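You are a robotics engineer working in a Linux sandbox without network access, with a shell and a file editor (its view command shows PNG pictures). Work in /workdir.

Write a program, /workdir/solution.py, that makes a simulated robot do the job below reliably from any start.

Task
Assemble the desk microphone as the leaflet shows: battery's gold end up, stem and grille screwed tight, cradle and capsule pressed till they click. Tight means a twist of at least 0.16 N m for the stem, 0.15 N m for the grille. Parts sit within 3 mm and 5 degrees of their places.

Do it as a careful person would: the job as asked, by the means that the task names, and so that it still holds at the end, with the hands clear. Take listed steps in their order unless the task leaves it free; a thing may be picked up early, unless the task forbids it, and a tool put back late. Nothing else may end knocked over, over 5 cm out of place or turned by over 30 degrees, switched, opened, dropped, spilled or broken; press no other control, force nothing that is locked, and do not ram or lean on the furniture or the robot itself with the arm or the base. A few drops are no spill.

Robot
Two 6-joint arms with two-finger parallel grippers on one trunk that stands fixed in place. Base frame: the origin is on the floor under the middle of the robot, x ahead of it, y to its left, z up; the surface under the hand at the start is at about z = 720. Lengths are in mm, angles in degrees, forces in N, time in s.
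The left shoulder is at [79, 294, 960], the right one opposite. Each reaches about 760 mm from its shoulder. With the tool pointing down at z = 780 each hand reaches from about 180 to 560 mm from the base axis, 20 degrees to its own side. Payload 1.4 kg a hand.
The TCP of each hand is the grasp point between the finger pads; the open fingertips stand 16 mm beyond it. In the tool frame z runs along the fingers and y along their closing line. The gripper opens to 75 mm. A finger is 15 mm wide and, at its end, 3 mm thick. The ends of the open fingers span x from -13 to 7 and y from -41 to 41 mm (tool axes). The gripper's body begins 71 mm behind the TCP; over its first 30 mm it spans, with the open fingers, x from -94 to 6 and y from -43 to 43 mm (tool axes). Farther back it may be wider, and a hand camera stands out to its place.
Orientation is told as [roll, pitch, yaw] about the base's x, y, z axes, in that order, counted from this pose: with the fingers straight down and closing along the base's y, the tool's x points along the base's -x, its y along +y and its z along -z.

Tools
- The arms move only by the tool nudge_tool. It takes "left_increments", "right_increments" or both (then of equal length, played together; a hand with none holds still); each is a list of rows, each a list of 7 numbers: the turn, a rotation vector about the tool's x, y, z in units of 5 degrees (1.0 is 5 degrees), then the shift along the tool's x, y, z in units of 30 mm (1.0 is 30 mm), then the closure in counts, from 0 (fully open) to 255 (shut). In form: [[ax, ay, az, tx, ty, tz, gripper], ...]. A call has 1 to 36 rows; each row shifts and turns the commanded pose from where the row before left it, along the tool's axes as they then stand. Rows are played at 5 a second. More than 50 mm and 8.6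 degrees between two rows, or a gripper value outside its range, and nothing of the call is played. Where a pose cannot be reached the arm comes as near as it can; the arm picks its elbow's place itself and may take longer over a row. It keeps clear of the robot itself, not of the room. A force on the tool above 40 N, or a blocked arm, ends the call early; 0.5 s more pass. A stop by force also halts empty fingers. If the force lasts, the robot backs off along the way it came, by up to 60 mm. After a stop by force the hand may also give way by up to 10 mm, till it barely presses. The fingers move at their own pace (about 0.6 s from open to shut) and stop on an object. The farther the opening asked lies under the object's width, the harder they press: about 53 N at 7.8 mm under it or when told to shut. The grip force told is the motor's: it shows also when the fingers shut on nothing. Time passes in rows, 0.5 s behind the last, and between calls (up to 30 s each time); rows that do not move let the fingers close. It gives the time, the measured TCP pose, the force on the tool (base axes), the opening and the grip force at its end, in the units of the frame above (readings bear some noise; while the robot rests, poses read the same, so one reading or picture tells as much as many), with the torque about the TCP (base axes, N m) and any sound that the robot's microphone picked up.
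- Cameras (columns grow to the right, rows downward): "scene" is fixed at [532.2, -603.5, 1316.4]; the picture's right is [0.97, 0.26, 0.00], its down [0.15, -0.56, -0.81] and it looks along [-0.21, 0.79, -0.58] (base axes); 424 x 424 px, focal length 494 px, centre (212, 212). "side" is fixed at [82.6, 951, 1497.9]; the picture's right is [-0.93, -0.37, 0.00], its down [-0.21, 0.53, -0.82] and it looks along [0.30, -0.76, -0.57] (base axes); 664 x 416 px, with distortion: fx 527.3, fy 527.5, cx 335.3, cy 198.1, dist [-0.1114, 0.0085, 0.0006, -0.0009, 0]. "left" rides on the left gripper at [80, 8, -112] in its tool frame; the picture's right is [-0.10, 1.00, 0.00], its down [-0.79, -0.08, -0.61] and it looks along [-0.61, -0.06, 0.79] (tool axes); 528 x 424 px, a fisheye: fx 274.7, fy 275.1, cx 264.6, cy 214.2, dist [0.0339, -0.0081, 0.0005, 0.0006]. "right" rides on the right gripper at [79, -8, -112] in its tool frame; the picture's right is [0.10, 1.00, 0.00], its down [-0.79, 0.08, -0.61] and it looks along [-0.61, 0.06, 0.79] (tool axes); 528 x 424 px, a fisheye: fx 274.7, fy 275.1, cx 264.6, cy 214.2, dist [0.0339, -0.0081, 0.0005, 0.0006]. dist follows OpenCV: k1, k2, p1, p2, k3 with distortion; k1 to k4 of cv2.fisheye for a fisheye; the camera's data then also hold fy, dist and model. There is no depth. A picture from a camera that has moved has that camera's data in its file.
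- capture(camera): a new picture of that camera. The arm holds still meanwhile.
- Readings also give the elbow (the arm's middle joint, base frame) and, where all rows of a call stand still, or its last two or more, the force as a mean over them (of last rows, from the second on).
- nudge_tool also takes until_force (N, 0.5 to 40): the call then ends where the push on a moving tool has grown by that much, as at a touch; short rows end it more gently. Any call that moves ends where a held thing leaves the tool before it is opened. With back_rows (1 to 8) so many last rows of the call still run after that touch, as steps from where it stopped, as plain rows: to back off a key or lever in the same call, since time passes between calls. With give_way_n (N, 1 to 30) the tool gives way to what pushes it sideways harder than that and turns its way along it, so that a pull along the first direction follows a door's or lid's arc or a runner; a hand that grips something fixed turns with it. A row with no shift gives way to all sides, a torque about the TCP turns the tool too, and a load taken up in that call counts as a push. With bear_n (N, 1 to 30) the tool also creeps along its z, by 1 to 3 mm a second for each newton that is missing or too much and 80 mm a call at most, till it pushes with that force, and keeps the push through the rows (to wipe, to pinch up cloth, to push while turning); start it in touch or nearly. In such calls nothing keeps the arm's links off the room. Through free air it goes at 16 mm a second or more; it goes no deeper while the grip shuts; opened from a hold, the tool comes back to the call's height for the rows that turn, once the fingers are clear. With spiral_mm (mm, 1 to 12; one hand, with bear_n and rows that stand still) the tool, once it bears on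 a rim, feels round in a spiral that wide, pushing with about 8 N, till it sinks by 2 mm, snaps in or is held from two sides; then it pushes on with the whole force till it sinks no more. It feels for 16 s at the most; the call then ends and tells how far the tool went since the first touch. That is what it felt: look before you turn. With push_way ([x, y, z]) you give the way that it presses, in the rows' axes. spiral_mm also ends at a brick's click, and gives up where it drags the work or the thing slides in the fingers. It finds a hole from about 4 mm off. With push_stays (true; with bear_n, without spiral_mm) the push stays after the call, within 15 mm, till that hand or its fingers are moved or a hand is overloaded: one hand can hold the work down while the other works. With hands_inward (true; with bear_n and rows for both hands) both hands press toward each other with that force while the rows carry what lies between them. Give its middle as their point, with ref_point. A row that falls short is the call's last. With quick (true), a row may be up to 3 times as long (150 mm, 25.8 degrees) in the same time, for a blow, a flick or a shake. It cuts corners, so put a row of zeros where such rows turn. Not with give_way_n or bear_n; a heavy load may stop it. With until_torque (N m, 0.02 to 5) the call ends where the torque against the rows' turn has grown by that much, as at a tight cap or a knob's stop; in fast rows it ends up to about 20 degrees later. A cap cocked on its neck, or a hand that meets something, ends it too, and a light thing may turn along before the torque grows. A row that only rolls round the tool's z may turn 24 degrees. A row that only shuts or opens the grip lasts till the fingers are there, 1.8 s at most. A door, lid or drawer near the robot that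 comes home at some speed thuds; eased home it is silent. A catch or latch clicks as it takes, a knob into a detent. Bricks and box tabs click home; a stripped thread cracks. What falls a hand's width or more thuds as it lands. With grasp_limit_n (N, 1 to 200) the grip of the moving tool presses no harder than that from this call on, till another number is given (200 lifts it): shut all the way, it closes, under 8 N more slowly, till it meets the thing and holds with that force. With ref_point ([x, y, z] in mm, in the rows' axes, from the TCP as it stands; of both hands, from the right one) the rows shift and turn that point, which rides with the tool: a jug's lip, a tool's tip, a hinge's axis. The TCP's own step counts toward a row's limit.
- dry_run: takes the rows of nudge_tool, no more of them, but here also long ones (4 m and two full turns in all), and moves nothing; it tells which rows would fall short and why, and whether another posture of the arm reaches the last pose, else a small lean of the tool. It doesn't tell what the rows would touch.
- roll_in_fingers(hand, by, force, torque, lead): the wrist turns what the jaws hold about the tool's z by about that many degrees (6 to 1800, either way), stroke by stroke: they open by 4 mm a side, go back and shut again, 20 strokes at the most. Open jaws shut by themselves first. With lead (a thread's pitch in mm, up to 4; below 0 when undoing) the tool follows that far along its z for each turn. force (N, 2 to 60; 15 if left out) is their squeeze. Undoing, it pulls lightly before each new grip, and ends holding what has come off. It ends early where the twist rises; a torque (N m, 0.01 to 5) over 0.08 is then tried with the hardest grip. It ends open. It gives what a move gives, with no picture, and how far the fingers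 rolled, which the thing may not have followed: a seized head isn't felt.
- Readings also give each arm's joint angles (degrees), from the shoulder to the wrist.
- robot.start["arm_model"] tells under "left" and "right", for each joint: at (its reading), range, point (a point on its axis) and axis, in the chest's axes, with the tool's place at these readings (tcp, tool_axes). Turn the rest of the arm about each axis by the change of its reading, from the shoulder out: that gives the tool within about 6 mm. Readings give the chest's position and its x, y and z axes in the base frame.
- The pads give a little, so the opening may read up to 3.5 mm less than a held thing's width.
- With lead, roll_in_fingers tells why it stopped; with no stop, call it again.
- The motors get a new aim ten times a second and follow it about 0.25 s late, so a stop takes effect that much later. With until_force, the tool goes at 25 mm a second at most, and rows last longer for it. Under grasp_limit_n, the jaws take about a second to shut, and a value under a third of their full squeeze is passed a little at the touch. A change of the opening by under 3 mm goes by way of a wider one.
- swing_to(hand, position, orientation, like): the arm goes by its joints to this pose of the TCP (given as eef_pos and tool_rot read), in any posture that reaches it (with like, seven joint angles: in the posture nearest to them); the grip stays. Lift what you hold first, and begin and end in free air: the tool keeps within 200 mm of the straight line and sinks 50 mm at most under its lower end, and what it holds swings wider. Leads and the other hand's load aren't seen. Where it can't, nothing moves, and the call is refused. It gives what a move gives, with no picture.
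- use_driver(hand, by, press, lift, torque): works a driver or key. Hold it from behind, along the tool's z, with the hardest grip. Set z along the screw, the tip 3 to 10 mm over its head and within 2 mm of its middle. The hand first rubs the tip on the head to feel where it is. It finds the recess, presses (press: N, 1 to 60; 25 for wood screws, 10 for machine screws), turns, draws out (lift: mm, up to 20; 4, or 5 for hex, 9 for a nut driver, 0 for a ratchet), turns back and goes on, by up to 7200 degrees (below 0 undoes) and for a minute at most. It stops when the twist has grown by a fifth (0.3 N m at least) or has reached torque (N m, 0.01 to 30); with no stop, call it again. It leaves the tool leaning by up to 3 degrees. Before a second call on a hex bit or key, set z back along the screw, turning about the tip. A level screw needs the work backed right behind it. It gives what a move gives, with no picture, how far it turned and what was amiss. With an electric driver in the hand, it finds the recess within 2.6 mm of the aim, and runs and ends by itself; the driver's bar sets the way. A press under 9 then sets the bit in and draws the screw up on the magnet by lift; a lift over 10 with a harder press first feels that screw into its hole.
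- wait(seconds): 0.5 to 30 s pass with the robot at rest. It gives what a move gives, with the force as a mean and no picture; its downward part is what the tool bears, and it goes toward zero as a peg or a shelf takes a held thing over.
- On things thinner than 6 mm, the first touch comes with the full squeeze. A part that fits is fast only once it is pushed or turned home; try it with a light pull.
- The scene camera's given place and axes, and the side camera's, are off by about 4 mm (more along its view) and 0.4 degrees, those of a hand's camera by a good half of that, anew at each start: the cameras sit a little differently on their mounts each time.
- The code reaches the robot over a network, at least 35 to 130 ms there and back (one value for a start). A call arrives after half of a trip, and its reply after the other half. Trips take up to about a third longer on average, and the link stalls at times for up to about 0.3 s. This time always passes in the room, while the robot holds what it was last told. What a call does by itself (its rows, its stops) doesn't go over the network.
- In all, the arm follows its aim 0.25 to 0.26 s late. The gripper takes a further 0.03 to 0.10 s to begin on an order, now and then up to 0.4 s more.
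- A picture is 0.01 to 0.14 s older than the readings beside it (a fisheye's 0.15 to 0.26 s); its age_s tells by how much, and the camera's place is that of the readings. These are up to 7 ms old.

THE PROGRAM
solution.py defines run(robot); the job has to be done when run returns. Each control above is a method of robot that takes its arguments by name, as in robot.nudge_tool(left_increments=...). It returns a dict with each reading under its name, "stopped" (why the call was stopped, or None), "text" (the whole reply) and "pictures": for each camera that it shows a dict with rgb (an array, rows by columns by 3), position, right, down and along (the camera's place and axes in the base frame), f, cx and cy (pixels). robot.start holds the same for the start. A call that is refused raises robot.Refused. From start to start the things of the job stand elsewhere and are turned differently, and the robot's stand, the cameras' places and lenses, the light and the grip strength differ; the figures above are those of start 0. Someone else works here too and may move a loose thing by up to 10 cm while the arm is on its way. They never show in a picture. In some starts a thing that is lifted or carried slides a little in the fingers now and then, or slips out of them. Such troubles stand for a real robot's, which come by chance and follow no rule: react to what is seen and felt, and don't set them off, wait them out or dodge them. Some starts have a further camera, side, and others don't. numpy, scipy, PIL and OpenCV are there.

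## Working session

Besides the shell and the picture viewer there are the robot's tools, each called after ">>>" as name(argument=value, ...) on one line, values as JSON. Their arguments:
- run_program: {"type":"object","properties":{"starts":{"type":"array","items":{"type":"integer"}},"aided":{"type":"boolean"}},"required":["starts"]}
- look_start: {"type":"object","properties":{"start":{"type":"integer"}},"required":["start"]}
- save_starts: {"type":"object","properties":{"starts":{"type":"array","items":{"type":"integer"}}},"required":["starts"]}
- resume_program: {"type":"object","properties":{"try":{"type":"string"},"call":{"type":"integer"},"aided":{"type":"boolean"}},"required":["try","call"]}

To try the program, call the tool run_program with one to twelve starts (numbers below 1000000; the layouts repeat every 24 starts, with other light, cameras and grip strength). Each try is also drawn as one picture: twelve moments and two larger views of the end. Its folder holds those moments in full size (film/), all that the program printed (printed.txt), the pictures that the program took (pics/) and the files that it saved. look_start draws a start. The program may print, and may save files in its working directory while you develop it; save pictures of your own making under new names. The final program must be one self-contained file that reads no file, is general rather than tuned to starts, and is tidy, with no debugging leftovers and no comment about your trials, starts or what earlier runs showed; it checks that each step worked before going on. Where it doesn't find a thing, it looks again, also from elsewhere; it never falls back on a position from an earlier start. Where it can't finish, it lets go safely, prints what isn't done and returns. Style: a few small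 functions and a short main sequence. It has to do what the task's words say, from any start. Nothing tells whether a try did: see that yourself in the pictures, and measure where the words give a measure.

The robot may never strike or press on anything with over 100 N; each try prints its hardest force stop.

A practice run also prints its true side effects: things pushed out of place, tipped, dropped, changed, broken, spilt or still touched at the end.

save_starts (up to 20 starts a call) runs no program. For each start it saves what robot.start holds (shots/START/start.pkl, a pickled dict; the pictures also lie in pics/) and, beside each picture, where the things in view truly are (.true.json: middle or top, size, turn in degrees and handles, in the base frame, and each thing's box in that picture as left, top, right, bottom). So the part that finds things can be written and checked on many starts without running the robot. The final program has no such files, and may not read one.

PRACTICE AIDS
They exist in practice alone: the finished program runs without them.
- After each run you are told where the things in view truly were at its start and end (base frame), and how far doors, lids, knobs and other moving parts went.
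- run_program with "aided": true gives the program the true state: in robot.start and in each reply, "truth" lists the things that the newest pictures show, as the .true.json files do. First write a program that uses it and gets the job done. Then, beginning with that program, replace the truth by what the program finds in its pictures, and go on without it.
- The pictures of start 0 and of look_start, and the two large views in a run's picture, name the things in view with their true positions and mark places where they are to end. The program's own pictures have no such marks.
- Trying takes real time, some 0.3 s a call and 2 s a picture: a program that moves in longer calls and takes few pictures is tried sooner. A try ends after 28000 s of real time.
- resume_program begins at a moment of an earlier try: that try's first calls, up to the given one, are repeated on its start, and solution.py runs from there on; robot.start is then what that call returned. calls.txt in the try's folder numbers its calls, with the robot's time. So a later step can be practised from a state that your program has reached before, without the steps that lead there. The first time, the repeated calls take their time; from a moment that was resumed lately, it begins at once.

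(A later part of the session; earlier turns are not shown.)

```bash
cd /workdir; cat src/e_find.py src/f_world.py
```

```text
# -------------------------------------------------------------------------------- finding

def patch(materials, points):
    """Points that show one of these materials, with the way that they face."""
    points = np.array(points, float)
    return materials.split(), points, np.broadcast_to(Z, points.shape)


def cap(materials, z, *radii):
    return patch(materials, np.vstack([ring(radius, z, count=12) for radius in radii]))


def wall(materials, radius, *heights):
    points = np.vstack([ring(radius, z, count=8) for z in heights])
    return materials.split(), points, points * (1, 1, 0) / radius


def on_sheet(across, up):
    return [SHEET[0] + a * (SHEET[1] - SHEET[0]) + u * (SHEET[3] - SHEET[0]) for a in across for u in up]


PATCHES = {                                   # the first two serve the coarse search
    "foot": [patch("dark", np.vstack([oblong(-44, 44, -56, 56, PLATE, 12)[::2], ring(28, PLATE, count=10)])),
             patch("table", [row[:3] for ends in itertools.pairwise(oblong(-62, 62, -74, 74, 9)[[0, 5, 10, 15, 0]])
                             for row in along(*ends, 25)]),
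             patch("black", oblong(-3, 3, SOCKET - 1.5, SOCKET + 1.5, PLATE)[::5])],
    "holder": [patch("white", [(x, y, 16.2) for x in (-80, -50, -35, -20, 20, 32) for y in (-12, 12)]),
               patch("table", [(x, y, 8) for x in (-95, -55, -25, 5, 47) for y in (-30, 30)] + [(-98, 0, 8), (50, 0, 8)]),
               patch("dark black", [(0, 0, z) for z in range(25, 170, 20)] + [(-18, 0, 150), (18, 0, 150)])],
    "leaflet": [patch("white steel", on_sheet(np.linspace(0.02, 0.98, 16), [0.02])),
                patch("table", [(x, -68, 0) for x in np.linspace(-200, 200, 16)]),
                patch("white steel", on_sheet([0.02, 0.98], [0.02, 0.05, 0.08, 0.11])),
                patch("table", on_sheet([-0.02, 1.02], [0, 0.02, 0.04, 0.06]))],
    "body": [wall("blue", 20.9, 10, 25, 40), cap("steel", 71, 16), cap("table blue", 71, 26)],
    "cradle": [cap("dark black", 41, 10, 23), cap("table", 27, 38), wall("cord black", 26.7, 20, 33)],
    "grille": [cap("steel", 47, 7, 16), cap("table mirror", 47, 27), wall("mirror", 22, 12, 30)],
    "sleeve": [cap("orange", 32, 6, 13), wall("orange", 17.4, 8, 20), cap("table orange", 32, 22)],
    "capsule": [cap("dark", 32, 3, 7), wall("gold", 12.9, 8, 20), cap("table gold", 32, 17)],
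    "battery": [cap("gold", 48.7, 4.5), wall("green", 6.9, 8, 17, 26), cap("table gold green", 48.7, 11)],
    "stem": [cap("steel", 36, 9.5), cap("table mirror", 36, 17), wall("mirror", 13, 10, 22)],
}
HELD_PATCHES = {name: patches[:1] + patches[2:] if name in ("cradle", "grille", "stem") else patches[:2]
                for name, patches in PATCHES.items()}
HELD_PATCHES["battery"] = [wall("green", 6.9, 5, 15, 25), wall("gold", 6.9, 37, 44)]
HELD_PATCHES["shield"] = [wall("black dark", 3.5, *range(35, 115, 15)), wall("black dark", 5, 8, 18, 26)]
SLIDE = np.array([0.5, 0.1, 0.5, 0.1, 0.6, 0.1])  # how far a thing may slide between the pads unnoticed
NEEDED = {"foot": 1.42, "holder": 1.3, "leaflet": 1.1, "body": 1.2, "cradle": 1.3, "grille": 1.27,
          "sleeve": 1.2, "capsule": 1.25, "battery": 1.1, "stem": 1.23}       # the rating that counts as a find
LEEWAY = np.diag([1.5, 1.5, 2.5, 1, 1, 1.5])  # how far a find by colours may be from the edges' fit


def likeness(patches, poses, camera, picture, others=()):
    """How well the picture's colours fit the patches at these poses (0 to 1)."""
    views, shares = inv(camera.pose) @ poses, []
    eyes = inv(views)[..., None, :3, 3]
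    for materials, points, normals in patches:
        pixels = picture.project(carry(views, points))
        weights = (((eyes - points) * normals).sum(-1) / norm(eyes - points)).clip(0) * picture.shows(pixels)
        if others:
            weights *= ~hidden(carry(poses, points), camera.pose, others)
        fits = np.max([picture.materials[name][picture.index(pixels)] for name in materials], axis=0)
        doubt = 0.05 * len(points)
        shares.append(((weights * fits).sum(-1) + 0.3 * doubt) / (weights.sum(-1) + doubt))
    return np.prod(shares, axis=0) ** (1 / len(shares))


def candidates(body, poses, camera, picture):
    """The few poses near these at which the body's colours fit best."""
    patches = PATCHES[body.name][:4 if body.name == "leaflet" else 2]
    scores = likeness(patches, poses, camera, picture)
    for _ in range(5):
        if not len(scores) or scores.max() < 0.45:
            break
        pose = poses[scores.argmax()]
        scores[(norm(poses[:, :3, 3] - pose[:3, 3]) < 25) & (poses[:, :3, 0] @ pose[:3, 0] > 0.8)] = 0
        for width in (3, 1.5):
            tries = pose @ frame(*np.split(RANDOM.normal(0, width, (150, 6)) * body.freedom, 2, axis=1))
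            pose = tries[likeness(patches, tries, camera, picture).argmax()]
        yield pose


def rating(body, pose, camera, picture, others):
    """How well colours and edges fit the body near a pose (0 to 2), and what share of it is in view."""
    kept, (body.parent, body.local) = (body.parent, body.local), (None, pose)
    sighting = Sighting(body, camera, picture, [body, *others])
    if len(sighting.points) >= 14:
        sighting.search(LEEWAY)
        fit = pose @ frame(*np.split(sighting.step, 2))
        sighting.score += likeness(PATCHES[body.name], fit, camera, picture, others)
    body.parent, body.local = kept
    return sighting.score, sighting.share


def best_fit(body, poses, camera, picture, others):
    """The best rating of the body near any of these poses, and that pose."""
    found = [(rating(body, pose, camera, picture, others)[0], pose) for pose in candidates(body, poses, camera, picture)]
    return max(found, key=lambda pair: pair[0], default=(0, None))


def slid_fit(arm, views, local, widths):
    """The best pose of the held part near one between the pads, and how well it fits (0 to 2 a view)."""
    body, kept, others = arm.held, arm.held.local, arm.world.in_sight
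    for width in widths:
        body.local = local
        sightings = [Sighting(body, *view, others) for view in views]
        sightings = [sighting for sighting in sightings if len(sighting.points) >= 14]
        step, score, _ = best_step(sightings, adjoint(inv(local)) * (width, 0.3, width, 0.3, 1.3 * width, 0.3), True)
        local = local @ frame(*np.split(step, 2))
    body.local, others = kept, [other for other in others if other is not body]
    colours = sum(likeness(HELD_PATCHES[body.name], arm.pose @ local, *view, others) for view in views)
    return score + 0.3 * (len(views) - len(sightings)) + colours, local


def follow_slide(arm, views):
    """Searches for the held part wherever it may have slid, and takes a clearly better fit."""
    body, down = arm.held, -arm.pose[2, :3] * (1, 0, 1)
    present = slid_fit(arm, views, body.local, [0.7])[0]
    slides = [frame(depth * down, turn * Y) for depth in (0, 10, 20) for turn in (-15, 0, 15)]
    best, local = max((slid_fit(arm, views, slide @ body.local, (3.5, 1)) for slide in slides), key=lambda fit: fit[0])
    taken = best > present + (0.3 if len(views) == 1 else 0.1)
    arm.world.log_slide(arm, present, best, local, taken)
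    if taken:
        body.put(arm.kin, local, np.full(6, 0.3))
        body.slacken(2 * SLIDE)
    body.slacken(SLIDE * len(views))


def poses_in_view(body, camera, picture, others):
    """Poses all over the table at which the picture might show the body."""
    yaws = {"foot": range(0, 360, 15), "holder": range(-165, 0, 15)}.get(body.name, [0])
    places = table_grid(10 if body.freedom[5] else 5).reshape(-1, 3)
    first = PATCHES[body.name][0]
    places = places[likeness([first], frame(places), camera, picture) > (0.15 if body.freedom[5] else 0.31)]
    middles = places + first[1][:, 2].mean() * Z
    keep = picture.shows(picture.project(carry(inv(camera.pose), middles))) & ~hidden(middles, camera.pose, others)
    for other in others:
        keep &= other.shape.distance(carry(inv(other.pose), places + 15 * Z)) > 4
    return frame(places[keep, None], np.outer(yaws, Z)).reshape(-1, 4, 4)


def table_grid(step):
    return np.moveaxis(np.mgrid[130:790:step, -460:500:step, TABLE_Z:TABLE_Z + 1], 0, -1)[:, :, 0]


# ---------------------------------------------------------------------------------- world

CELL = 8
CELLS = table_grid(CELL)


class World:
    """All that is known: the arms, the things, and where the table is bare."""

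    def __init__(self, robot):
        self.robot, self.estimate = robot, Filter()
        self.clicks = self.failures = self.lenience = 0
        self.things = {name: Body(name, SHAPES[name], self.estimate) for name in (*PATCHES, "shield")}
        self.things["next leaflet"] = Body("leaflet", SHAPES["leaflet"], self.estimate)
        self.arms = [Arm(side, self) for side in ("left", "right")]
        self.bare, self.from_clutter = np.zeros(CELLS.shape[:2]), np.full(CELLS.shape[:2], 100.0)
        self.take(robot.start)

    @property
    def known(self):
        return [body for body in self.things.values() if body.known]

    @property
    def in_sight(self):
        return self.arms[0].hand + self.arms[1].hand + self.known

    def whim(self, count=None):
        """Random factors on the merits of plans, so that a plan that has failed isn't made again."""
        return RANDOM.uniform(1 - 0.12 * min(self.failures, 4), 1, count)

    def listen(self, reply):
        """Counts the catches that have clicked in and not come out again."""
        sounds = " ".join(line for line in reply["text"].splitlines() if line.startswith("heard"))
        self.clicks = max(self.clicks + ("snap" in sounds) - ("pop" in sounds), 0)
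        return reply

    def take(self, reply):
        self.listen(reply)
        for arm in self.arms:
            arm.take(reply)

    def clearance(self, points, ignored=()):
        """The points' distance from the table, the robot's platform and the things."""
        gaps = np.minimum(points[..., 2] - TABLE_Z, PLATFORM.distance(points) - 10)
        for body in self.known:
            if body not in ignored:
                gaps = np.minimum(gaps, body.shape.distance(carry(inv(body.pose), points)))
        return gaps

    def capture(self, arm):
        """A picture from the arm's camera, once the arm has come to rest."""
        self.take(self.robot.wait(seconds=0.5 if arm.kin.joints[2] > STRAIGHT + 45 else 2))
        return self.listen(self.robot.capture(camera=arm.side))["pictures"][arm.side]

    def look(self, *arms, data=None):
        """Corrects the estimate by a picture from each of these arms; paper is too soft for that.
        Returns the first picture and the sightings in it."""
        views, held = [(arm.camera, Picture(data or self.capture(arm))) for arm in arms], arms[0].held
        rigid = [body for body in self.known if body.name != "leaflet" and body is not held]
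        for body in self.known:
            body.seen = False
        sightings = [absorb(self.estimate, *view, arm.hand[:2] + rigid, self.in_sight) for arm, view in zip(arms, views)]
        if held:
            near = [body for body in rigid if norm((body.pose - held.pose)[:2, 3]) < 120]
            trusted = views[:1 + any(body in near and sighting.seen for body, sighting in sightings[-1].items())]
            follow_slide(arms[0], trusted)
            for view, found in zip(trusted, sightings):
                found.update(absorb(self.estimate, *view, [held], self.in_sight))
        self.log_views(views, sightings)
        return views[0][1], sightings[0]

    def survey(self, arm, data=None):
        """Looks, and searches the picture for all that is unknown or not where it was."""
        picture, sightings = self.look(arm, data=data)
        seen = [body.seen for body in sightings if body.root.parent is None]
        if len(seen) > 2 and np.mean(seen) < 0.35:
            arm.kin.doubt(6)
            picture, sightings = self.look(arm)
        holder, shield = self.things["holder"], self.things["shield"]
        for key, body in self.things.items():
            if body.name == "leaflet":
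                self.search_leaflet(body, -550 * (key != "leaflet"), arm, picture)
            elif body.parent is None and body.name in PATCHES and (body is not holder or shield.parent in (None, holder)):
                self.search(body, arm, picture)
        if holder.known and (not shield.known or shield.parent is holder and shield in sightings and not shield.seen):
            shield.put(holder, frame(4 * Z), (0.5, 0.5, 0.3, 4, 4, 3))
            absorb(self.estimate, arm.camera, picture, [shield], self.in_sight)
        self.map_table(arm, picture)

    def search(self, body, arm, picture):
        others = arm.hand + arm.other.hand + [other for other in self.known if other.root is not body]
        riders = [other for other in self.known if other.parent and other.root.name == body.name == "foot"]
        view, needed = (arm.camera, picture, others + riders), NEEDED[body.name]
        present, share = rating(body, body.pose, *view) if body.known else (0, 1)
        if present > needed - 0.15:
            return
        best, pose = best_fit(body, poses_in_view(body, arm.camera, picture, others), *view)
        self.log(body, present, best, pose, share)
        if best > needed + (0.1 * (share < 0.5) if body.known else -self.lenience):
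            body.put(None, pose, body.freedom * (50, 50, 0, 0, 0, 20))
            absorb(self.estimate, arm.camera, picture, [body], [body, *others, *riders], LEEWAY)
        elif share > 0.7 and present < needed - 0.45:
            body.known = False

    def search_leaflet(self, body, aside, arm, picture):
        """The leaflets stand side by side behind the holder."""
        holder = self.things["holder"]
        if holder.known:
            view = arm.camera, picture, arm.hand + [other for other in self.known if other is not body]
            places = np.mgrid[aside:aside + 260:10, 110:210:6, -12:13:3].reshape(3, -1).T
            best, pose = best_fit(body, holder.pose @ frame(places * (1, 1, 0), places * Z), *view)
            present = rating(body, body.pose, *view)[0] if body.known else 0
            self.log(body, present, best, pose, 1)
            if best > max(NEEDED["leaflet"], present + 0.1, min(body.rated, 1.45)):
                body.put(holder, inv(holder.pose) @ pose, np.zeros(6))
                body.rated = best

    def log(self, *a):
        pass

    log_slide = log_views = log

    def map_table(self, arm, picture):
        """Notes where the picture shows bare table (up to 1) and where something else (down to -1)."""
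        points = carry(inv(arm.camera.pose), CELLS)
        pixels = picture.project(points)
        seen = picture.shows(pixels) & (norm(points) < 1.6 * (arm.camera.pose[2, 3] - TABLE_Z))
        seen[seen] = ~hidden(CELLS[seen], arm.camera.pose, arm.hand + self.known)
        green = np.maximum(picture.materials["table"], picture.materials["mirror"])[picture.index(pixels)] > 0.15
        self.bare[seen] = (self.bare + np.where(green, 1, -0.6))[seen].clip(-1, 1)
        self.bare[self.clearance(CELLS + 25 * Z) < 14] = 0
        self.from_clutter = CELL * distance_transform_edt(cv2.blur(self.bare, (2, 2)) > -0.5)

    def clutter_gaps(self, points):
        """The points' distance from what lies on the table unknown, taken as 30 mm high."""
        cells = np.rint((points - CELLS[0, 0])[..., :2] / CELL).clip(0, np.array(self.bare.shape) - 1).astype(int)
        return np.hypot(self.from_clutter[cells[..., 0], cells[..., 1]], (points[..., 2] - TABLE_Z - 30).clip(0))

    def bare_spots(self, count):
        """Some roomy places on the table, where both arms reach well."""
        free = CELL * distance_transform_edt(self.bare > 0)
        free = np.minimum(free, self.clearance(CELLS + 70 * Z))
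        merits = (free.clip(0, 70) - 0.1 * norm(CELLS - (400, 0, TABLE_Z)) + RANDOM.uniform(0, 10, free.shape))[free > 35]
        return CELLS[free > 35][np.argsort(-merits)[:count * 5:5]]

    def outlook(self, point):
        """An arm and a pose from which its camera has a good view of a place on the table."""
        options = []
        for arm in self.arms:
            turns, pitches = np.mgrid[-60:61:15, -10:51:10].reshape(2, -1)
            radial = np.degrees(np.arctan2(*(point - arm.kin.mount)[1::-1]))
            poses = stance(point, radial / 2 + turns, pitches) @ frame(np.outer(-215 - abs(pitches), Z))
            room = arm.room(poses, arm.width, beside=(arm.other.rest, 75)).clip(0, 0.6)
            merits = room - abs(pitches - 15) / 150 - abs(turns) / 300 + RANDOM.uniform(0, 0.2, len(room))
            options += [(merit, arm, pose) for merit, pose in zip(merits[room > 0.3], poses[room > 0.3])]
        return max(options, key=lambda option: option[0], default=(0, None, None))[1:]

    def side_view(self, arm, point, lowest):
        """A pose from which the other arm sees this one's load and a point under it, across this
        one's line of sight and out of its way down; else its pose of rest."""
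        headings, pitches, distances = np.mgrid[-150:151:15, 0:51:10, 110:271:40].reshape(3, -1)
        poses = stance(point, headings, pitches) @ frame(30 * X - np.outer(distances, Z))
        room = np.minimum(*(arm.other.room(poses, 75, beside=(pose, arm.width + 12)) for pose in (arm.pose, lowest)))
        eyes = (poses @ arm.other.camera.local)[:, :3, 3]
        others = arm.hand + [body for body in self.known if body.shape.distance(carry(inv(body.pose), point[None])) > 0]
        others.remove(arm.held)
        targets = np.vstack([middle + ring(10, 0, count=4) for middle in (point, arm.held.pose[:3, 3])])
        shown = np.mean([~hidden(eyes, frame(target), others) for target in targets], axis=0)
        sight, sights = arm.camera.pose[:3, 3] - point, eyes - point
        across = norm(np.cross(sights, sight)) / norm(sight) / norm(sights)
        fit = (room > 0.5) & (sights[:, 2] > 0.42 * norm(sights))
        merits = fit * room.clip(0, 0.8) * shown ** 2 * across / norm(sights) * self.whim(len(room))
        return poses[merits.argmax()] if merits.max() > 0 else arm.other.rest
```

```bash
cd /workdir; cat src/g_plan.py src/h_job.py
```

```text
# ------------------------------------------------------------------------------- planning

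# A part's width between the pads, the height at which it is held and the squeeze (N); what it goes
# onto; and the heights of its underside as it meets that, as it is let go, and at the end.
Part = namedtuple("Part", "width grip squeeze mate entry rest seat")
PARTS = {
    "stem": Part(26, 21, 45, "foot", 30, 24.4, 18),
    "cradle": Part(53.4, 25, 200, "stem", 66, 54, 54),
    "body": Part(41.8, 42, 200, "cradle", 95, 71, 71),
    "battery": Part(13.8, 44, 45, "body", 135, 114, 105),
    "capsule": Part(25.8, 19, 200, "body", 156, 136, 136),
    "sleeve": Part(34.8, 17, 30, "capsule", 174, 142, 142),
    "grille": Part(44, 28, 45, "body", 174, 136.5, 133),
    "shield": Part(7.6, 150, 200, "foot", 17.5, 4, 4),
}
CLICKS = dict(zip(PARTS, (0, 1, 1, 1, 2, 2, 2, 2)))  # how many catches have clicked with each part on
HOVER, LIFT = 45, 25                          # how far from a grip the open hand waits, and a load
THREAD = 1.2                                  # how far a turn screws a part down
MAKESHIFT = 0.8                               # the cost of a grip that only serves to fetch a part
SPARE = 12                                    # how much wider than a part the fingers open
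PITCHES = (-42, -35, -25, -12, 0, 12, 22, 32, 40, 46, 51, 54, 57, 60)
Grip = namedtuple("Grip", "local width cost")  # the tool's pose in a part's frame
Strokes = namedtuple("Strokes", "merit arm pitch first last")


def grip_at(height, pitch, heading=0, lead=8):
    """A grip on a part's axis, which crosses the fingers so far beyond the TCP."""
    return stance(height * Z, heading, pitch) @ frame(-lead * Z)


def grips_of(name):
    """The ways to hold a part, the best first, and the turns about its axis that make no difference."""
    part, turns = PARTS[name], np.arange(0, 360, 5)
    grips = [Grip(grip_at(part.grip + rise, pitch, 0, lead), part.width, abs(pitch - 5) / 150 + rise / 30 + (lead - 8) / 20)
             for pitch in PITCHES for rise, lead in ((0, 8), (6, 8), (0, 12), (6, 12))[:3 + (pitch > 45)]
             if part.grip + rise <= SHAPES[name].height - 3]
    top = min(SHAPES[name].height - 5, part.grip + 10)
    grips += [Grip(grip_at(top, pitch, 0, 13 + part.width / 12), part.width, MAKESHIFT)
              for pitch in (-40, -20, 0, 20, 40, *range(50, 66, 2))]
    if name == "shield":
        turns = (0, 180)
        grips += [Grip(frame(146 * Z) @ spin(Y, roll) @ grip_at(0, pitch, 90, 4), 60, 0.1 + np.hypot(pitch, roll) / 150)
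                  for pitch in PITCHES for roll in (-30, -15, 0, 15, 30)]
    return sorted(grips, key=lambda grip: grip.cost), spin(Z, turns)


def seat_of(world, name, height):
    """A part's pose at a height over its place, upright on the axis of what it goes onto."""
    foot, mate = world.things["foot"], world.things[PARTS[name].mate]
    if mate is foot:
        return foot.pose @ frame((0, SOCKET if name == "shield" else STUD, height))
    top = (inv(foot.pose) @ mate.pose @ frame(mate.shape.height * Z))[:2, 3]
    return foot.pose @ frame((*top, height))


def ways_out(arm, body, tools, width, beside=None):
    """For each pose of a grip, the room on the open fingers' best straight way out, and that way."""
    back, across = -tools[:, :3, 2], tools[:, :3, 1]
    up = Z - across * across[:, 2:]
    ways = np.array([back, back + up, up])
    ways /= norm(ways)[..., None]
    poses = frame(np.multiply.outer((HOVER / 2, HOVER), ways)) @ tools
    room = arm.room(poses, width + SPARE, [body], beside or (arm.other.rest, 75)).min(0)
    best = (room.clip(None, 0.6) - [[0], [0.01], [0.02]]).argmax(0), np.arange(len(tools))
    return room[best], ways[best]


def best_pose(arm, body, poses, grip, lift):
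    """Which of the body's poses leaves the arm most room to come, grip and lift, and that room."""
    if not len(poses):
        return 0, 0
    tools = poses @ grip.local
    room = arm.room(raised(tools, np.array([[0], [lift]])), grip.width + SPARE, [body], (arm.other.rest, 75)).min(0)
    good = room > max(0, 0.5 * room.max())
    if good.any():
        room[good] = np.minimum(room[good], ways_out(arm, body, tools[good], grip.width)[0])
        room[~good] = room[~good].clip(None, 0)
    merits = room + (0.1 * (np.roll(room, 2) + np.roll(room, -2)) if len(room) > 2 else 0)
    merits = merits * arm.world.whim(len(room)) + 0.0005 * arm.kin.slack(tools).clip(0, 60) - 0.0005 * abs(arm.kin.solve(tools)[:, 5])
    return merits.argmax(), room[merits.argmax()]


def plan_grip(world, body, seat=None, lift=0):
    """The arm and the grip with most room at the body and, if that can be, at its seat too."""
    (grips, turns), best = grips_of(body.name), (0, None, None)
    for grip, arm in itertools.product(grips, world.arms):
        if best[0] < 1 - grip.cost:
            turn, room = best_pose(arm, body, body.pose @ turns, grip, LIFT)
            if room > 0 and seat is not None and grip.cost < MAKESHIFT:
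                room = min(room, max(best_pose(arm, body, seat @ turns, grip, lift)[1], 0.1))
            merit = np.interp(room, (0, 0.6, 1), (0, 0.9, 1)) * (1 - grip.cost) * world.whim()
            if merit > best[0]:
                best = merit, arm, grip._replace(local=turns[turn] @ grip.local)
    return best


def plan_strokes(body, arms, height, longest, beside=None):
    """The arm, and its pitch and headings, for the best strokes round the body."""
    options, headings, width = [Strokes(0, None, 0, 0, 0)], np.arange(200, -201, -5), PARTS[body.name].width
    for arm, pitch in itertools.product(arms, (0, 10, 20, 30, 40, 50)):
        tools = frame(body.pose[:3, 3]) @ grip_at(height, pitch, headings)
        room = arm.room(tools, width + SPARE, [body], beside or (arm.other.rest, 75))
        room[arm.kin.slack(tools) < 5] = 0
        firsts = np.flatnonzero(room > 0.15)
        for first, entry in zip(firsts, ways_out(arm, body, tools[firsts], width, beside)[0]):
            least = np.minimum.accumulate(room[first:first + longest // 5 + 1]).clip(None, entry)
            merits = (least.clip(0, 0.6) + least / 50) * np.sqrt(np.arange(len(least))) * (least > 0.15) * (1 - pitch / 80)
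            options.append(Strokes(merits.max() * arm.world.whim(), arm, pitch, headings[first], headings[first + merits.argmax()]))
    return max(options, key=lambda strokes: strokes.merit)


def plan_steadying(world, body, grille):
    """An arm and a low grip on the body that leave the other arm room for strokes round the grille."""
    best, axis = (0, None, None, None), frame(body.pose[:3, 3])
    for arm, heading in itertools.product(world.arms, range(-100, 101, 10)):
        grip = Grip(grip_at(33, 72, heading, 11), PARTS["body"].width, 0)
        room = best_pose(arm, body, axis[None], grip, 0)[1]
        if room > 0.1:
            strokes = plan_strokes(grille, [arm.other], 33, 45, (axis @ grip.local, grip.width))
            if min(room, 0.6) * strokes.merit > best[0]:
                best = min(room, 0.6) * strokes.merit, arm, grip._replace(local=inv(body.pose) @ axis @ grip.local), strokes
    return best


# ------------------------------------------------------------------------------- handling

LOOKOUTS = [np.array((x, y, TABLE_Z)) for x in (330, 470, 610) for y in (0, 220, -220)]


def height_of(body):
    return body.pose[2, 3] - TABLE_Z


def find(world, needed):
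    """Looks round till all that matters is known, first where a lost thing last stood."""
    def missing():
        loose = [world.things[name] for name in PATCHES if name not in ("holder", "leaflet")]
        if world.things["shield"].root is not world.things["foot"]:
            loose += [world.things[name] for name in ("holder", "shield", "leaflet")]
        return [body for body in loose if not body.known]

    for world.lenience in (0, 0.08, 0.16):
        for place in [body.pose[:3, 3] for body in missing() if body.pose[2, 3]] + LOOKOUTS:
            arm, pose = world.outlook(place) if missing() else (None, None)
            if arm:
                arm.other.travel(arm.other.rest)
                arm.travel(pose)
                world.survey(arm)
        lost = [body.name for body in (needed, needed.root, world.things["foot"], world.things["shield"]) if not body.known]
        if not lost:
            world.lenience = 0
            return
    raise Trouble(f"the {lost[0]} is nowhere to be seen")


def check_on(arm, body):
    """Looks whether the body is still where it was, and searches for all that isn't."""
    before = body.pose
    arm.world.survey(arm)
    if not body.root.known or norm(body.pose[:3, 3] - before[:3, 3]) > 15:
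        raise Trouble(f"the {body.root.name} isn't where it was")


def reach(arm, body, grip, beside=None):
    """Brings the open fingers round a body, correcting their way by pictures."""
    way = ways_out(arm, body, (body.pose @ grip.local)[None], grip.width, beside)[1][0]
    arm.set_grip(grip.width + SPARE)
    arm.travel(frame(HOVER * way) @ body.pose @ grip.local)
    check_on(arm, body)
    arm.grip, arm.retreat = grip, frame(HOVER * way) @ body.pose @ grip.local
    arm.creep(frame(16 * way) @ body.pose @ grip.local, -way, pace=20, near=8)
    arm.world.look(arm)
    if not body.seen:
        check_on(arm, body)
    arm.creep(body.pose @ grip.local, -way)
    if apart(body.pose @ grip.local, arm.pose)[0] > 5:
        raise Trouble(f"the fingers don't get round the {body.name}")


def shut(arm, body, squeeze):
    arm.set_grip(0, grasp_limit_n=squeeze)
    if arm.width < arm.grip.width / 2 and not body.seen:
        body.lose()
    if not -5 < arm.width - arm.grip.width < 2.5:
        raise Trouble(f"the fingers haven't got hold of the {body.name}")


def take_hold(arm, body):
    """Grips the body, which then rides between the pads."""
    shut(arm, body, PARTS[body.name].squeeze)
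    miss = inv(arm.pose) @ body.pose @ arm.grip.local
    body.put(arm.kin, frame(miss[:3, 3] * (1, 0, 1), turn_of(miss) * Y) @ inv(arm.grip.local), np.zeros(6))
    body.slacken((0.8, 0.3, 0.6, 0.5, 0.5, 0.5))
    arm.held = body


def let_go(arm, parent, pose, spread):
    """Opens the fingers, leaving what they held at this pose on its parent."""
    arm.relax()
    way = ways_out(arm, arm.held, arm.pose[None], arm.grip.width, (arm.other.pose, 75))[1][0]
    arm.held.put(parent, inv(parent.pose) @ pose if parent else pose, spread)
    arm.held, arm.retreat = None, frame(HOVER * way) @ arm.pose
    withdraw(arm)
    arm.world.look(arm, arm.other)


def withdraw(arm):
    """Takes the hand back to where it last waited; a load that has slipped out counts as lost."""
    if arm.held and arm.width < arm.grip.width / 2:
        arm.held.lose()
        arm.held = None
    if arm.retreat is not None:
        goal, arm.retreat = arm.retreat, None
        arm.relax()
        if not arm.held:
            arm.set_grip(arm.grip.width + SPARE)
        arm.follow(goal[None], 7, 5)


def pick(world, body):
    """Lifts a part with a grip that also suits its place. Returns the arm."""
    part = PARTS[body.name]
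    _, arm, grip = plan_grip(world, body, seat_of(world, body.name, part.rest), part.entry - part.rest + LIFT)
    if arm is None:
        raise Trouble("there is no room to take hold of it")
    arm.other.travel(arm.other.rest)
    reach(arm, body, grip)
    take_hold(arm, body)
    arm.retreat = raised(arm.pose, LIFT)
    withdraw(arm)
    if arm.width < grip.width / 2:
        raise Trouble("it has slipped out")
    world.look(arm)
    return arm


def is_home(body, height, clicks):
    """Whether a part is down at a height, with all catches up to it clicked in."""
    return height_of(body) < height and clicks >= CLICKS[body.name]


def align(arm, mate, seat, entry, rest):
    """Carries the held part to right over the height where it meets a mate, while the other arm
    watches from the side; seat(height) is the part's pose there."""
    body, local, watcher = arm.held, arm.held.local, arm.other
    watcher.travel(watcher.rest)
    arm.travel(seat(entry + LIFT) @ inv(local))
    check_on(arm, mate)
    watcher.set_grip(75)
    watcher.travel(arm.world.side_view(arm, seat(entry + 5)[:3, 3], seat(rest) @ inv(body.local)))
    watcher.kin.doubt(3)
    body.slacken(2 * SLIDE)
    arm.world.look(arm, watcher)
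    for above in (14, 6, 6, 6):
        if (apart(inv(local), inv(body.local)) > (12, 5)).any():
            raise Trouble("it has slid in the fingers")
        arm.retreat = seat(entry + LIFT) @ inv(body.local)
        arm.creep(seat(entry + above) @ inv(body.local), -Z, near=above / 8)
        arm.world.look(arm, watcher)
        if above < 10 and norm((seat(0) - body.pose)[:2, 3]) < 1.2:
            break


def lower(arm, seat, entry, rest):
    """Lowers the held part, and pushes it harder once it has entered its mate."""
    body = arm.held
    goal = seat(rest - 5 * (body.name != "battery" or rest == 0)) @ inv(body.local)
    arm.creep(goal, -Z, pace=4)
    if height_of(body) < entry - 3:
        arm.creep(goal, -Z, pace=4, push=16, done=lambda: is_home(body, rest + 1, arm.world.clicks))
    if height_of(body) > rest + max(0.6 * (entry - rest), 3.5):
        raise Trouble("it doesn't go in")


def place(world, arm):
    """Carries the held part over its place, lowers it onto its mate and lets go."""
    body, foot = arm.held, world.things["foot"]
    part, turns = PARTS[body.name], grips_of(body.name)[1]
    mate, grip = world.things[part.mate], arm.grip._replace(local=inv(body.local))
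    turn, room = best_pose(arm, body, seat_of(world, body.name, part.rest) @ turns, grip, part.entry - part.rest + LIFT)
    if room < 0.1 or grip.cost >= MAKESHIFT or body.tries > 2:
        set_down(world, arm)
        raise Trouble("it needs another grip")
    aside = frame(RANDOM.normal(0, 0.4 * body.tries, 3) * (1, 1, 0))
    body.slacken(2 * body.tries * SLIDE)

    def seat(height):
        return aside @ seat_of(world, body.name, height) @ turns[turn]

    align(arm, mate, seat, part.entry, part.rest)
    body.tries += 1
    foot.slacken_own((1, 1, 0, 0, 0, 1))
    lower(arm, seat, part.entry, part.rest)
    drop = max(height_of(body) - part.rest, 0) / 2 + (part.rest - part.seat) * (body.name == "battery")
    let_go(arm, mate, inv(aside) @ seat(max(height_of(body), part.rest) - drop), (0.3, 0.3, 1.5 + drop / 2, 0.5, 0.5, 0))


def set_down(world, arm):
    """Stands the held part on a bare spot, or the shield back in its holder."""
    body = arm.held
    holder, entry, rest = (world.things["holder"], 16.2, 4) if body.name == "shield" else (None, 0, 0)
    spots = holder.pose[None] if holder else frame(world.bare_spots(6))
    poses = (spots[:, None] @ grips_of(body.name)[1]).reshape(-1, 4, 4)
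    index, room = best_pose(arm, body, raised(poses, rest), arm.grip._replace(local=inv(body.local)), entry + LIFT)
    if room <= 0:
        raise Trouble(f"there is no room to set the {body.name} down")

    def seat(height):
        return raised((holder.pose @ inv(spots[0]) if holder else np.eye(4)) @ poses[index], height)

    align(arm, holder or body, seat, entry, rest)
    lower(arm, seat, entry, rest)
    body.tries = 0
    let_go(arm, holder, seat(rest), (0.5, 0.5, 0.3, 2.5, 2.5, 3) if holder else 2 * body.freedom)


# ------------------------------------------------------------------------------ fastening

def press_home(world, body):
    """Presses a part that isn't yet down on its seat, or under which a catch hasn't clicked."""
    part = PARTS[body.name]
    if height_of(body) < part.seat - 4:
        body.put(body.parent, body.local @ frame((part.seat - height_of(body)) * Z), (0.5, 0.5, 1, 0.5, 0.5, 0))
    if not (body.seen and is_home(body, part.seat + 2.5, world.clicks)):
        _, arm, grip = plan_grip(world, body)
        if arm is None:
            raise Trouble("there is no room to press it")
        arm.other.travel(arm.other.rest)
        reach(arm, body, grip)
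        shut(arm, body, part.squeeze)
        arm.creep(raised(body.pose, part.seat - 8 - height_of(body)) @ grip.local, -Z, pace=4, push=20)
        body.slacken_own((0.3, 0.3, abs(height_of(body) - part.seat) + 1, 0.5, 0.5, 0))
        withdraw(arm)
        world.look(arm)
        if not is_home(body, part.seat + 3, world.clicks):
            raise Trouble("it isn't home")


def stroke(arm, body, strokes, height, slow, depth):
    """Grips, bears down by aiming so much lower, turns clockwise and opens. Returns the angle
    turned and whether the twist stopped it."""
    def tools(first, last, pace, level):
        headings = np.linspace(first, last, int(abs(last - first) / pace) + 2)
        return frame((*body.pose[:2, 3], level)) @ grip_at(0, strokes.pitch, headings)

    shut(arm, body, 200 if slow else 30)
    start, last = arm.pose, max(strokes.last, strokes.first - 50) if slow else strokes.last
    aims = arm.aims_for(tools(strokes.first, last, 1.5 if slow else 6.5, (start @ frame(8 * Z))[2, 3] - depth))
    arm.play(aims[:1], 6)
    stopped = arm.play(aims[1:], until_torque=0.35 if slow else 0.2)
    turned = -turn_of(arm.pose @ inv(start))[2]
    arm.relax()
    arm.set_grip(arm.grip.width + SPARE)
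    body.root.slacken_own((0.7, 0.7, 0, 0, 0, 1))
    body.nudge(-np.clip(height_of(body) - PARTS[body.name].seat, 0, THREAD * max(turned, 0) / 360) * np.eye(6)[2])
    body.slacken_own((0.1, 0.1, 0.7, 0.2, 0.2, 0))
    arm.follow(tools(strokes.first - max(turned, 8), strokes.first, 7.5, body.pose[2, 3] + height)[1:])
    return turned, stopped


def screw(world, body, strokes, height, angle, beside=None):
    """Turns a part stroke by stroke, by an angle at most. Returns whether it has come tight."""
    arm, slow, tight = strokes.arm, beside is not None, False
    if arm is None:
        raise Trouble("there is no room to turn it")
    local = inv(body.pose) @ frame(body.pose[:3, 3]) @ grip_at(height, strokes.pitch, strokes.first)
    reach(arm, body, Grip(local, PARTS[body.name].width, 0), beside)
    while angle > 0 and not tight:
        turned, stopped = stroke(arm, body, strokes, height, slow, 28 if slow and not beside else 11)
        angle, tight, slow = angle - max(turned, 20), slow and stopped, stopped or beside is not None
        world.look(arm)
    withdraw(arm)
    body.slacken_own((0.1, 0.1, 1.5, 0.2, 0.2, 0))
    world.look(arm)
    return tight


def screw_alone(world, body, angle):
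    strokes = plan_strokes(body, world.arms, PARTS[body.name].grip + 2, 170)
    if strokes.arm:
        strokes.arm.other.travel(strokes.arm.other.rest)
    return screw(world, body, strokes, PARTS[body.name].grip + 2, angle)


def screw_stem(world, stem):
    if not screw_alone(world, stem, 2600) or height_of(stem) > PARTS["stem"].seat + 2.5:
        raise Trouble("it hasn't come tight on its seat")


def screw_grille(world, grille):
    """Runs the grille down, and tightens it while the other hand keeps the body from turning."""
    body = world.things["body"]
    screw_alone(world, grille, 400 * (height_of(grille) - PARTS["grille"].seat))
    _, arm, grip, strokes = plan_steadying(world, body, grille)
    if arm is None:
        raise Trouble("there is no room for two hands")
    arm.other.travel(arm.other.rest)
    reach(arm, body, grip)
    shut(arm, body, 200)
    body.slacken_own((0.3, 0.3, 0.3, 1, 1, 0))
    tight = screw(world, grille, strokes, 33, 600, (arm.pose, arm.width))
    arm.other.travel(arm.other.rest)
    withdraw(arm)
    body.slacken_own((0.3, 0.3, 0.3, 1, 1, 0))
    world.look(arm)
    arm.travel(arm.rest)
    if not tight or height_of(grille) > PARTS["grille"].seat + 2.5:
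        raise Trouble("it hasn't come tight on its seat")


# -------------------------------------------------------------------------------- the job

def fit(world, body):
    """Puts a part in its place and fastens it, trying again from wherever a try has left it."""
    for world.failures in range(12):
        try:
            for arm in sorted(world.arms, key=lambda arm: -arm.pose[2, 3]):
                withdraw(arm)
            find(world, body)
            if body.root is not world.things["foot"]:
                place(world, next((arm for arm in world.arms if arm.held), None) or pick(world, body))
            return {"stem": screw_stem, "grille": screw_grille}.get(body.name, press_home)(world, body)
        except (Trouble, world.robot.Refused) as trouble:
            print(f"{body.name}: {trouble}")
    raise Trouble(f"the {body.name} can't be fitted")


def clear_hands(world):
    """Sets down what is still held and takes both hands away."""
    for arm in sorted(world.arms, key=lambda arm: -arm.pose[2, 3]) * 3:
        try:
            withdraw(arm)
            if arm.held:
                set_down(world, arm)
            arm.travel(arm.rest)
        except (Trouble, world.robot.Refused) as trouble:
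            print(f"{arm.side} hand: {trouble}")


def run(robot):
    world, left = World(robot), list(PARTS)
    try:
        for arm in world.arms:
            world.survey(arm, robot.start["pictures"][arm.side])
        while left:
            fit(world, world.things[left[0]])
            left.pop(0)
    except (Trouble, robot.Refused) as trouble:
        print(f"Stopped: {trouble}")
    clear_hands(world)
    print(f"Not done: {', '.join(left)}" if left else "The microphone is assembled.")
```

```bash
cd /workdir; cat tools/s1.py tools/s2.py tools/h.py; cat tools/dev_solution.py; ls tools
```

```text
# two-view looks of held parts, replayed from their snapshots (optionally with a false prior)
from h import *
import glob
from multiprocessing import Pool
def cases(pat='051'):
    out=[]
    for f in sorted(glob.glob('/workdir/runs/%s_*/L*s.pkl'%pat)):
        if os.path.exists(f[:-5]+'.pkl'): out.append((f.split('/')[-2],int(os.path.basename(f)[1:4])))
    return out
def load(run,k):
    w,side,ds,T=unsnap(run,k,'s');_,_,d,_=unsnap(run,k);arm=side.other
    pics={arm:d,side:ds};w.capture=lambda a:pics[a]
    return w,arm,side,T
def err(w,b,T):
    t,f=T[NAMES[b.name]],T['cast foot'];y=SOCKET if b.name=='shield' else STUD
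    F=frame([*f['centre'][:2],720],[0,0,f['yaw']])
    true=np.array(t['centre'])-(F@frame([0,y,0]))[:3,3]
    e=(b.pose@frame([0,0,b.shape.height/2])-w.things['foot'].pose@frame([0,y,0]))[:3,3]
    return e-true,np.degrees(np.arccos(min(1,b.pose[2,2]))),t['tilt'],norm(true[:2])
def job(a):
    run,k,pert=a
    w,arm,side,T=load(run,k);b=arm.held
    if b is None or err(w,b,T)[3]>40: return
    rng=np.random.default_rng(k)
    if pert: s=rng.normal(0,pert,3);b.local=frame([s[0],0,s[1]],[0,1.3*s[2],0])@b.local
    L=[];w.log_slide=lambda arm,p,best,l,t:L.append((p,best,t));V=[];w.log_views=lambda v,s:V.append(s)
    t0=time.time();w.look(arm,side);s2=V[0][1].get(b)
    return run,k,b.name,*err(w,b,T)[:3],L[0],(s2.quality if s2 else -1),time.time()-t0
def summary(R,show=True):
    R=[r for r in R if r]
    for n in PARTS:
        S=[r for r in R if r[2]==n]
        if not S: continue
        e=np.array([r[3] for r in S]);l=norm(e[:,:2]);ti=np.array([abs(r[4]-r[5]) for r in S])
        print('%-8s n%3d lat med %.2f p90 %.2f max %.1f >2:%d | z mean %.1f sd %.2f max %.1f | tilt med %.1f max %.1f >2.5:%d | taken %d  q %.2f'%(n,len(S),np.median(l),np.percentile(l,90),l.max(),(l>2).sum(),e[:,2].mean(),e[:,2].std(),abs(e[:,2]-np.median(e[:,2])).max(),np.median(ti),ti.max(),(ti>2.5).sum(),sum(r[6][2] for r in S),np.median([r[7] for r in S])))
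    print('time %.2f'%np.mean([r[8] for r in R]))
    if show:
        for r in R:
            if norm(r[3][:2])>2.3 or abs(r[4]-r[5])>3: print('  ',r[0][-2:],r[1],r[2],r[3],'tilt %.0f/%.0f'%r[4:6],'%.2f/%.2f %s'%r[6],'q%.2f'%r[7])
if __name__=='__main__':
    pert=float(sys.argv[1]);step=int(sys.argv[2])
    summary(Pool(2).map(job,[(*c,pert) for c in cases()[::step]]),len(sys.argv)>3)
from s1 import *
BAD=[('66',k) for k in(100,112,113,114,116)]+[('70',115)]+[('78',k) for k in(46,50,51)]+[('79',k) for k in(97,99,101,102)]+[('85',k) for k in(29,30,31,34,35,36,38,39,40,94)]
if __name__=='__main__':
  for r in Pool(2).map(job,[('051_start'+s,k,0) for s,k in BAD]): print(r[0][-2:],r[1],r[2],r[3],'tilt %.0f/%.0f'%r[4:6],'%.2f/%.2f %s'%r[6],'q%.2f'%r[7],'%.1fs'%r[8])
# dev harness
import sys,os,pickle,time; sys.path.insert(0,'/workdir/tools')
from mic import *
import mic
from PIL import Image
np.set_printoptions(precision=1,suppress=True,linewidth=220)
NAMES={'foot':'cast foot','holder':'pop shield','sleeve':'foam sleeve','body':'microphone body','cradle':'shock cradle','grille':'grille','shield':'pop shield','stem':'stem','capsule':'capsule','battery':'battery','leaflet':'leaflet','next leaflet':'leaflet2'}
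def true_pose(truth,n):
    t=truth[NAMES[n]];return frame([*t['centre'][:2],724 if n=='shield' else 720],[0,0,t['yaw']])
def note(T,things):
    for t in things:
        n=t['name']
        if n=='leaflet' and t['centre'][1]>330: n='leaflet2'
        T[n]=t
    return T
def show(pic,S,s=2):
    im=cv2.resize(pic.data['rgb'],None,fx=s,fy=s,interpolation=cv2.INTER_CUBIC)
    for b,g in S.items():
        for u in g.linearise()[0]: cv2.circle(im,(int((u[0]+.5)*s*16-8),int((u[1]+.5)*s*16-8)),12,(255,0,255) if g.seen else (255,255,0),-1,cv2.LINE_AA,4)
    return Image.fromarray(im)
def extra(r):
    return [l for l in r['text'].split('\n') if not l.startswith(('stops so far','left_','right_','chest','left joints','right joints','truth','t:'))]
class Rec:
    def __init__(s,robot): s._r=robot; s.start=robot.start; s.Refused=robot.Refused; s.n=0; s.last=robot.start; s.truth=note({},robot.start.get('truth',[]))
    def __getattr__(s,k):
        if k.startswith('_'): raise AttributeError(k)
        def f(**a):
            r=getattr(s._r,k)(**a); s.n+=1; note(s.truth,r.get('truth',[]));s.last=r
            if k=='capture':
                if 'heard' in r['text']: print('  [%d] in capture'%s.n,r['text'][:200])
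            elif extra(r) and 'every row is in reach' not in r['text']: print('  [%d]'%s.n,' / '.join(extra(r))[:200])
            return r
        return f
def init(w,T):
    for n,b in w.things.items():
        if not b.known and NAMES[n] in T: b.put(None,true_pose(T,n),[1,1,0,0,0,1*(b.name in('foot','holder','shield','leaflet'))])
class Fake:
    def __init__(s,st): s.start=st; s.Refused=Exception
def raw(run,k):
    "the k-th look of a run"
    import glob
    fs=sorted([f for f in glob.glob('/workdir/runs/%s/pics/*.png'%run) if '/000_' not in f and ('left' in f or 'right' in f)],key=lambda f:int(os.path.basename(f).split('_')[0]))
    return fs[k-3]
def load_pic(f):
    import json
    d=json.load(open(f.replace('.png','.json')));d['rgb']=np.array(Image.open(f).convert('RGB'));return d
def fake_take(arm,data,local0,width=None):
    "sets the arm's reading from a picture's camera pose (local0: nominal camera mount)"
    p=camera_pose(data)@inv(local0);s=arm.side
    arm.take({s+'_eef_pos':p[:3,3],s+'_tool_rot':Rotation.from_matrix((p@inv(DOWN))[:3,:3]).as_euler('xyz',degrees=True),s+'_width':width or arm.width,s+'_force':(0,0,0)})
def load_state(run,tag):
    w,n,truth,N=pickle.load(open('/workdir/runs/%s/state_%s.pkl'%(run,tag),'rb'))
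    for b in w.things.values(): b.shape=SHAPES[b.name]
    w.failures=0;return w

class _P(pickle.Pickler):
    def persistent_id(s,o):
        if isinstance(o,Shape): return [k for k,v in ALLSH.items() if v is o][0]
        if isinstance(o,Rec): return 'robot'
class _U(pickle.Unpickler):
    def persistent_load(s,k): return ALLSH.get(k)
ALLSH={**SHAPES,'f-':FINGERS[-1],'f+':FINGERS[1],'palm':PALM}
def snap(f,o):
    try: _P(open(f,'wb'),protocol=4).dump(o)
    except IndexError: pass
def unsnap(run,k,s=''):
    "world, arm, picture data, truth before look k"
    w,side,data,T=_U(open('/workdir/runs/%s/L%03d%s.pkl'%(run,k,s),'rb')).load();w.lenience=0;return w,w.arms[side=='right'],data,T
import sys; sys.path.insert(0,'/workdir/tools')
import dv
def run(robot): dv.whole(robot)
__pycache__
ba.py
build.sh
c1.py
c2.py
c3.py
c4.py
c5.py
c6.py
c7.py
c8.py
crop.py
dev.py
dev_solution.py
dv.py
ed.py
h.py
k1.py
k2.py
k3.py
k4.py
k5.py
k6.py
kin.py
last.sh
ld.py
lg.sh
m.py
mic.py
mic_old.py
mont.py
p1.py
p2.py
p3.py
p4.py
pr.sh
py
replay.py
s1.py
s2.py
st.sh
summ.py
sv.py
t1.py
t10.py
t11.py
t12.py
t13.py
t14.py
t15.py
t16.py
t17.py
t18.py
t19.py
t2.py
t20.py
t21.py
t22.py
t23.py
t24.py
t25.py
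t26.py
t27.py
t3.py
t4.py
t5.py
t6.py
t7.py
t8.py
t9.py
vis.py
```

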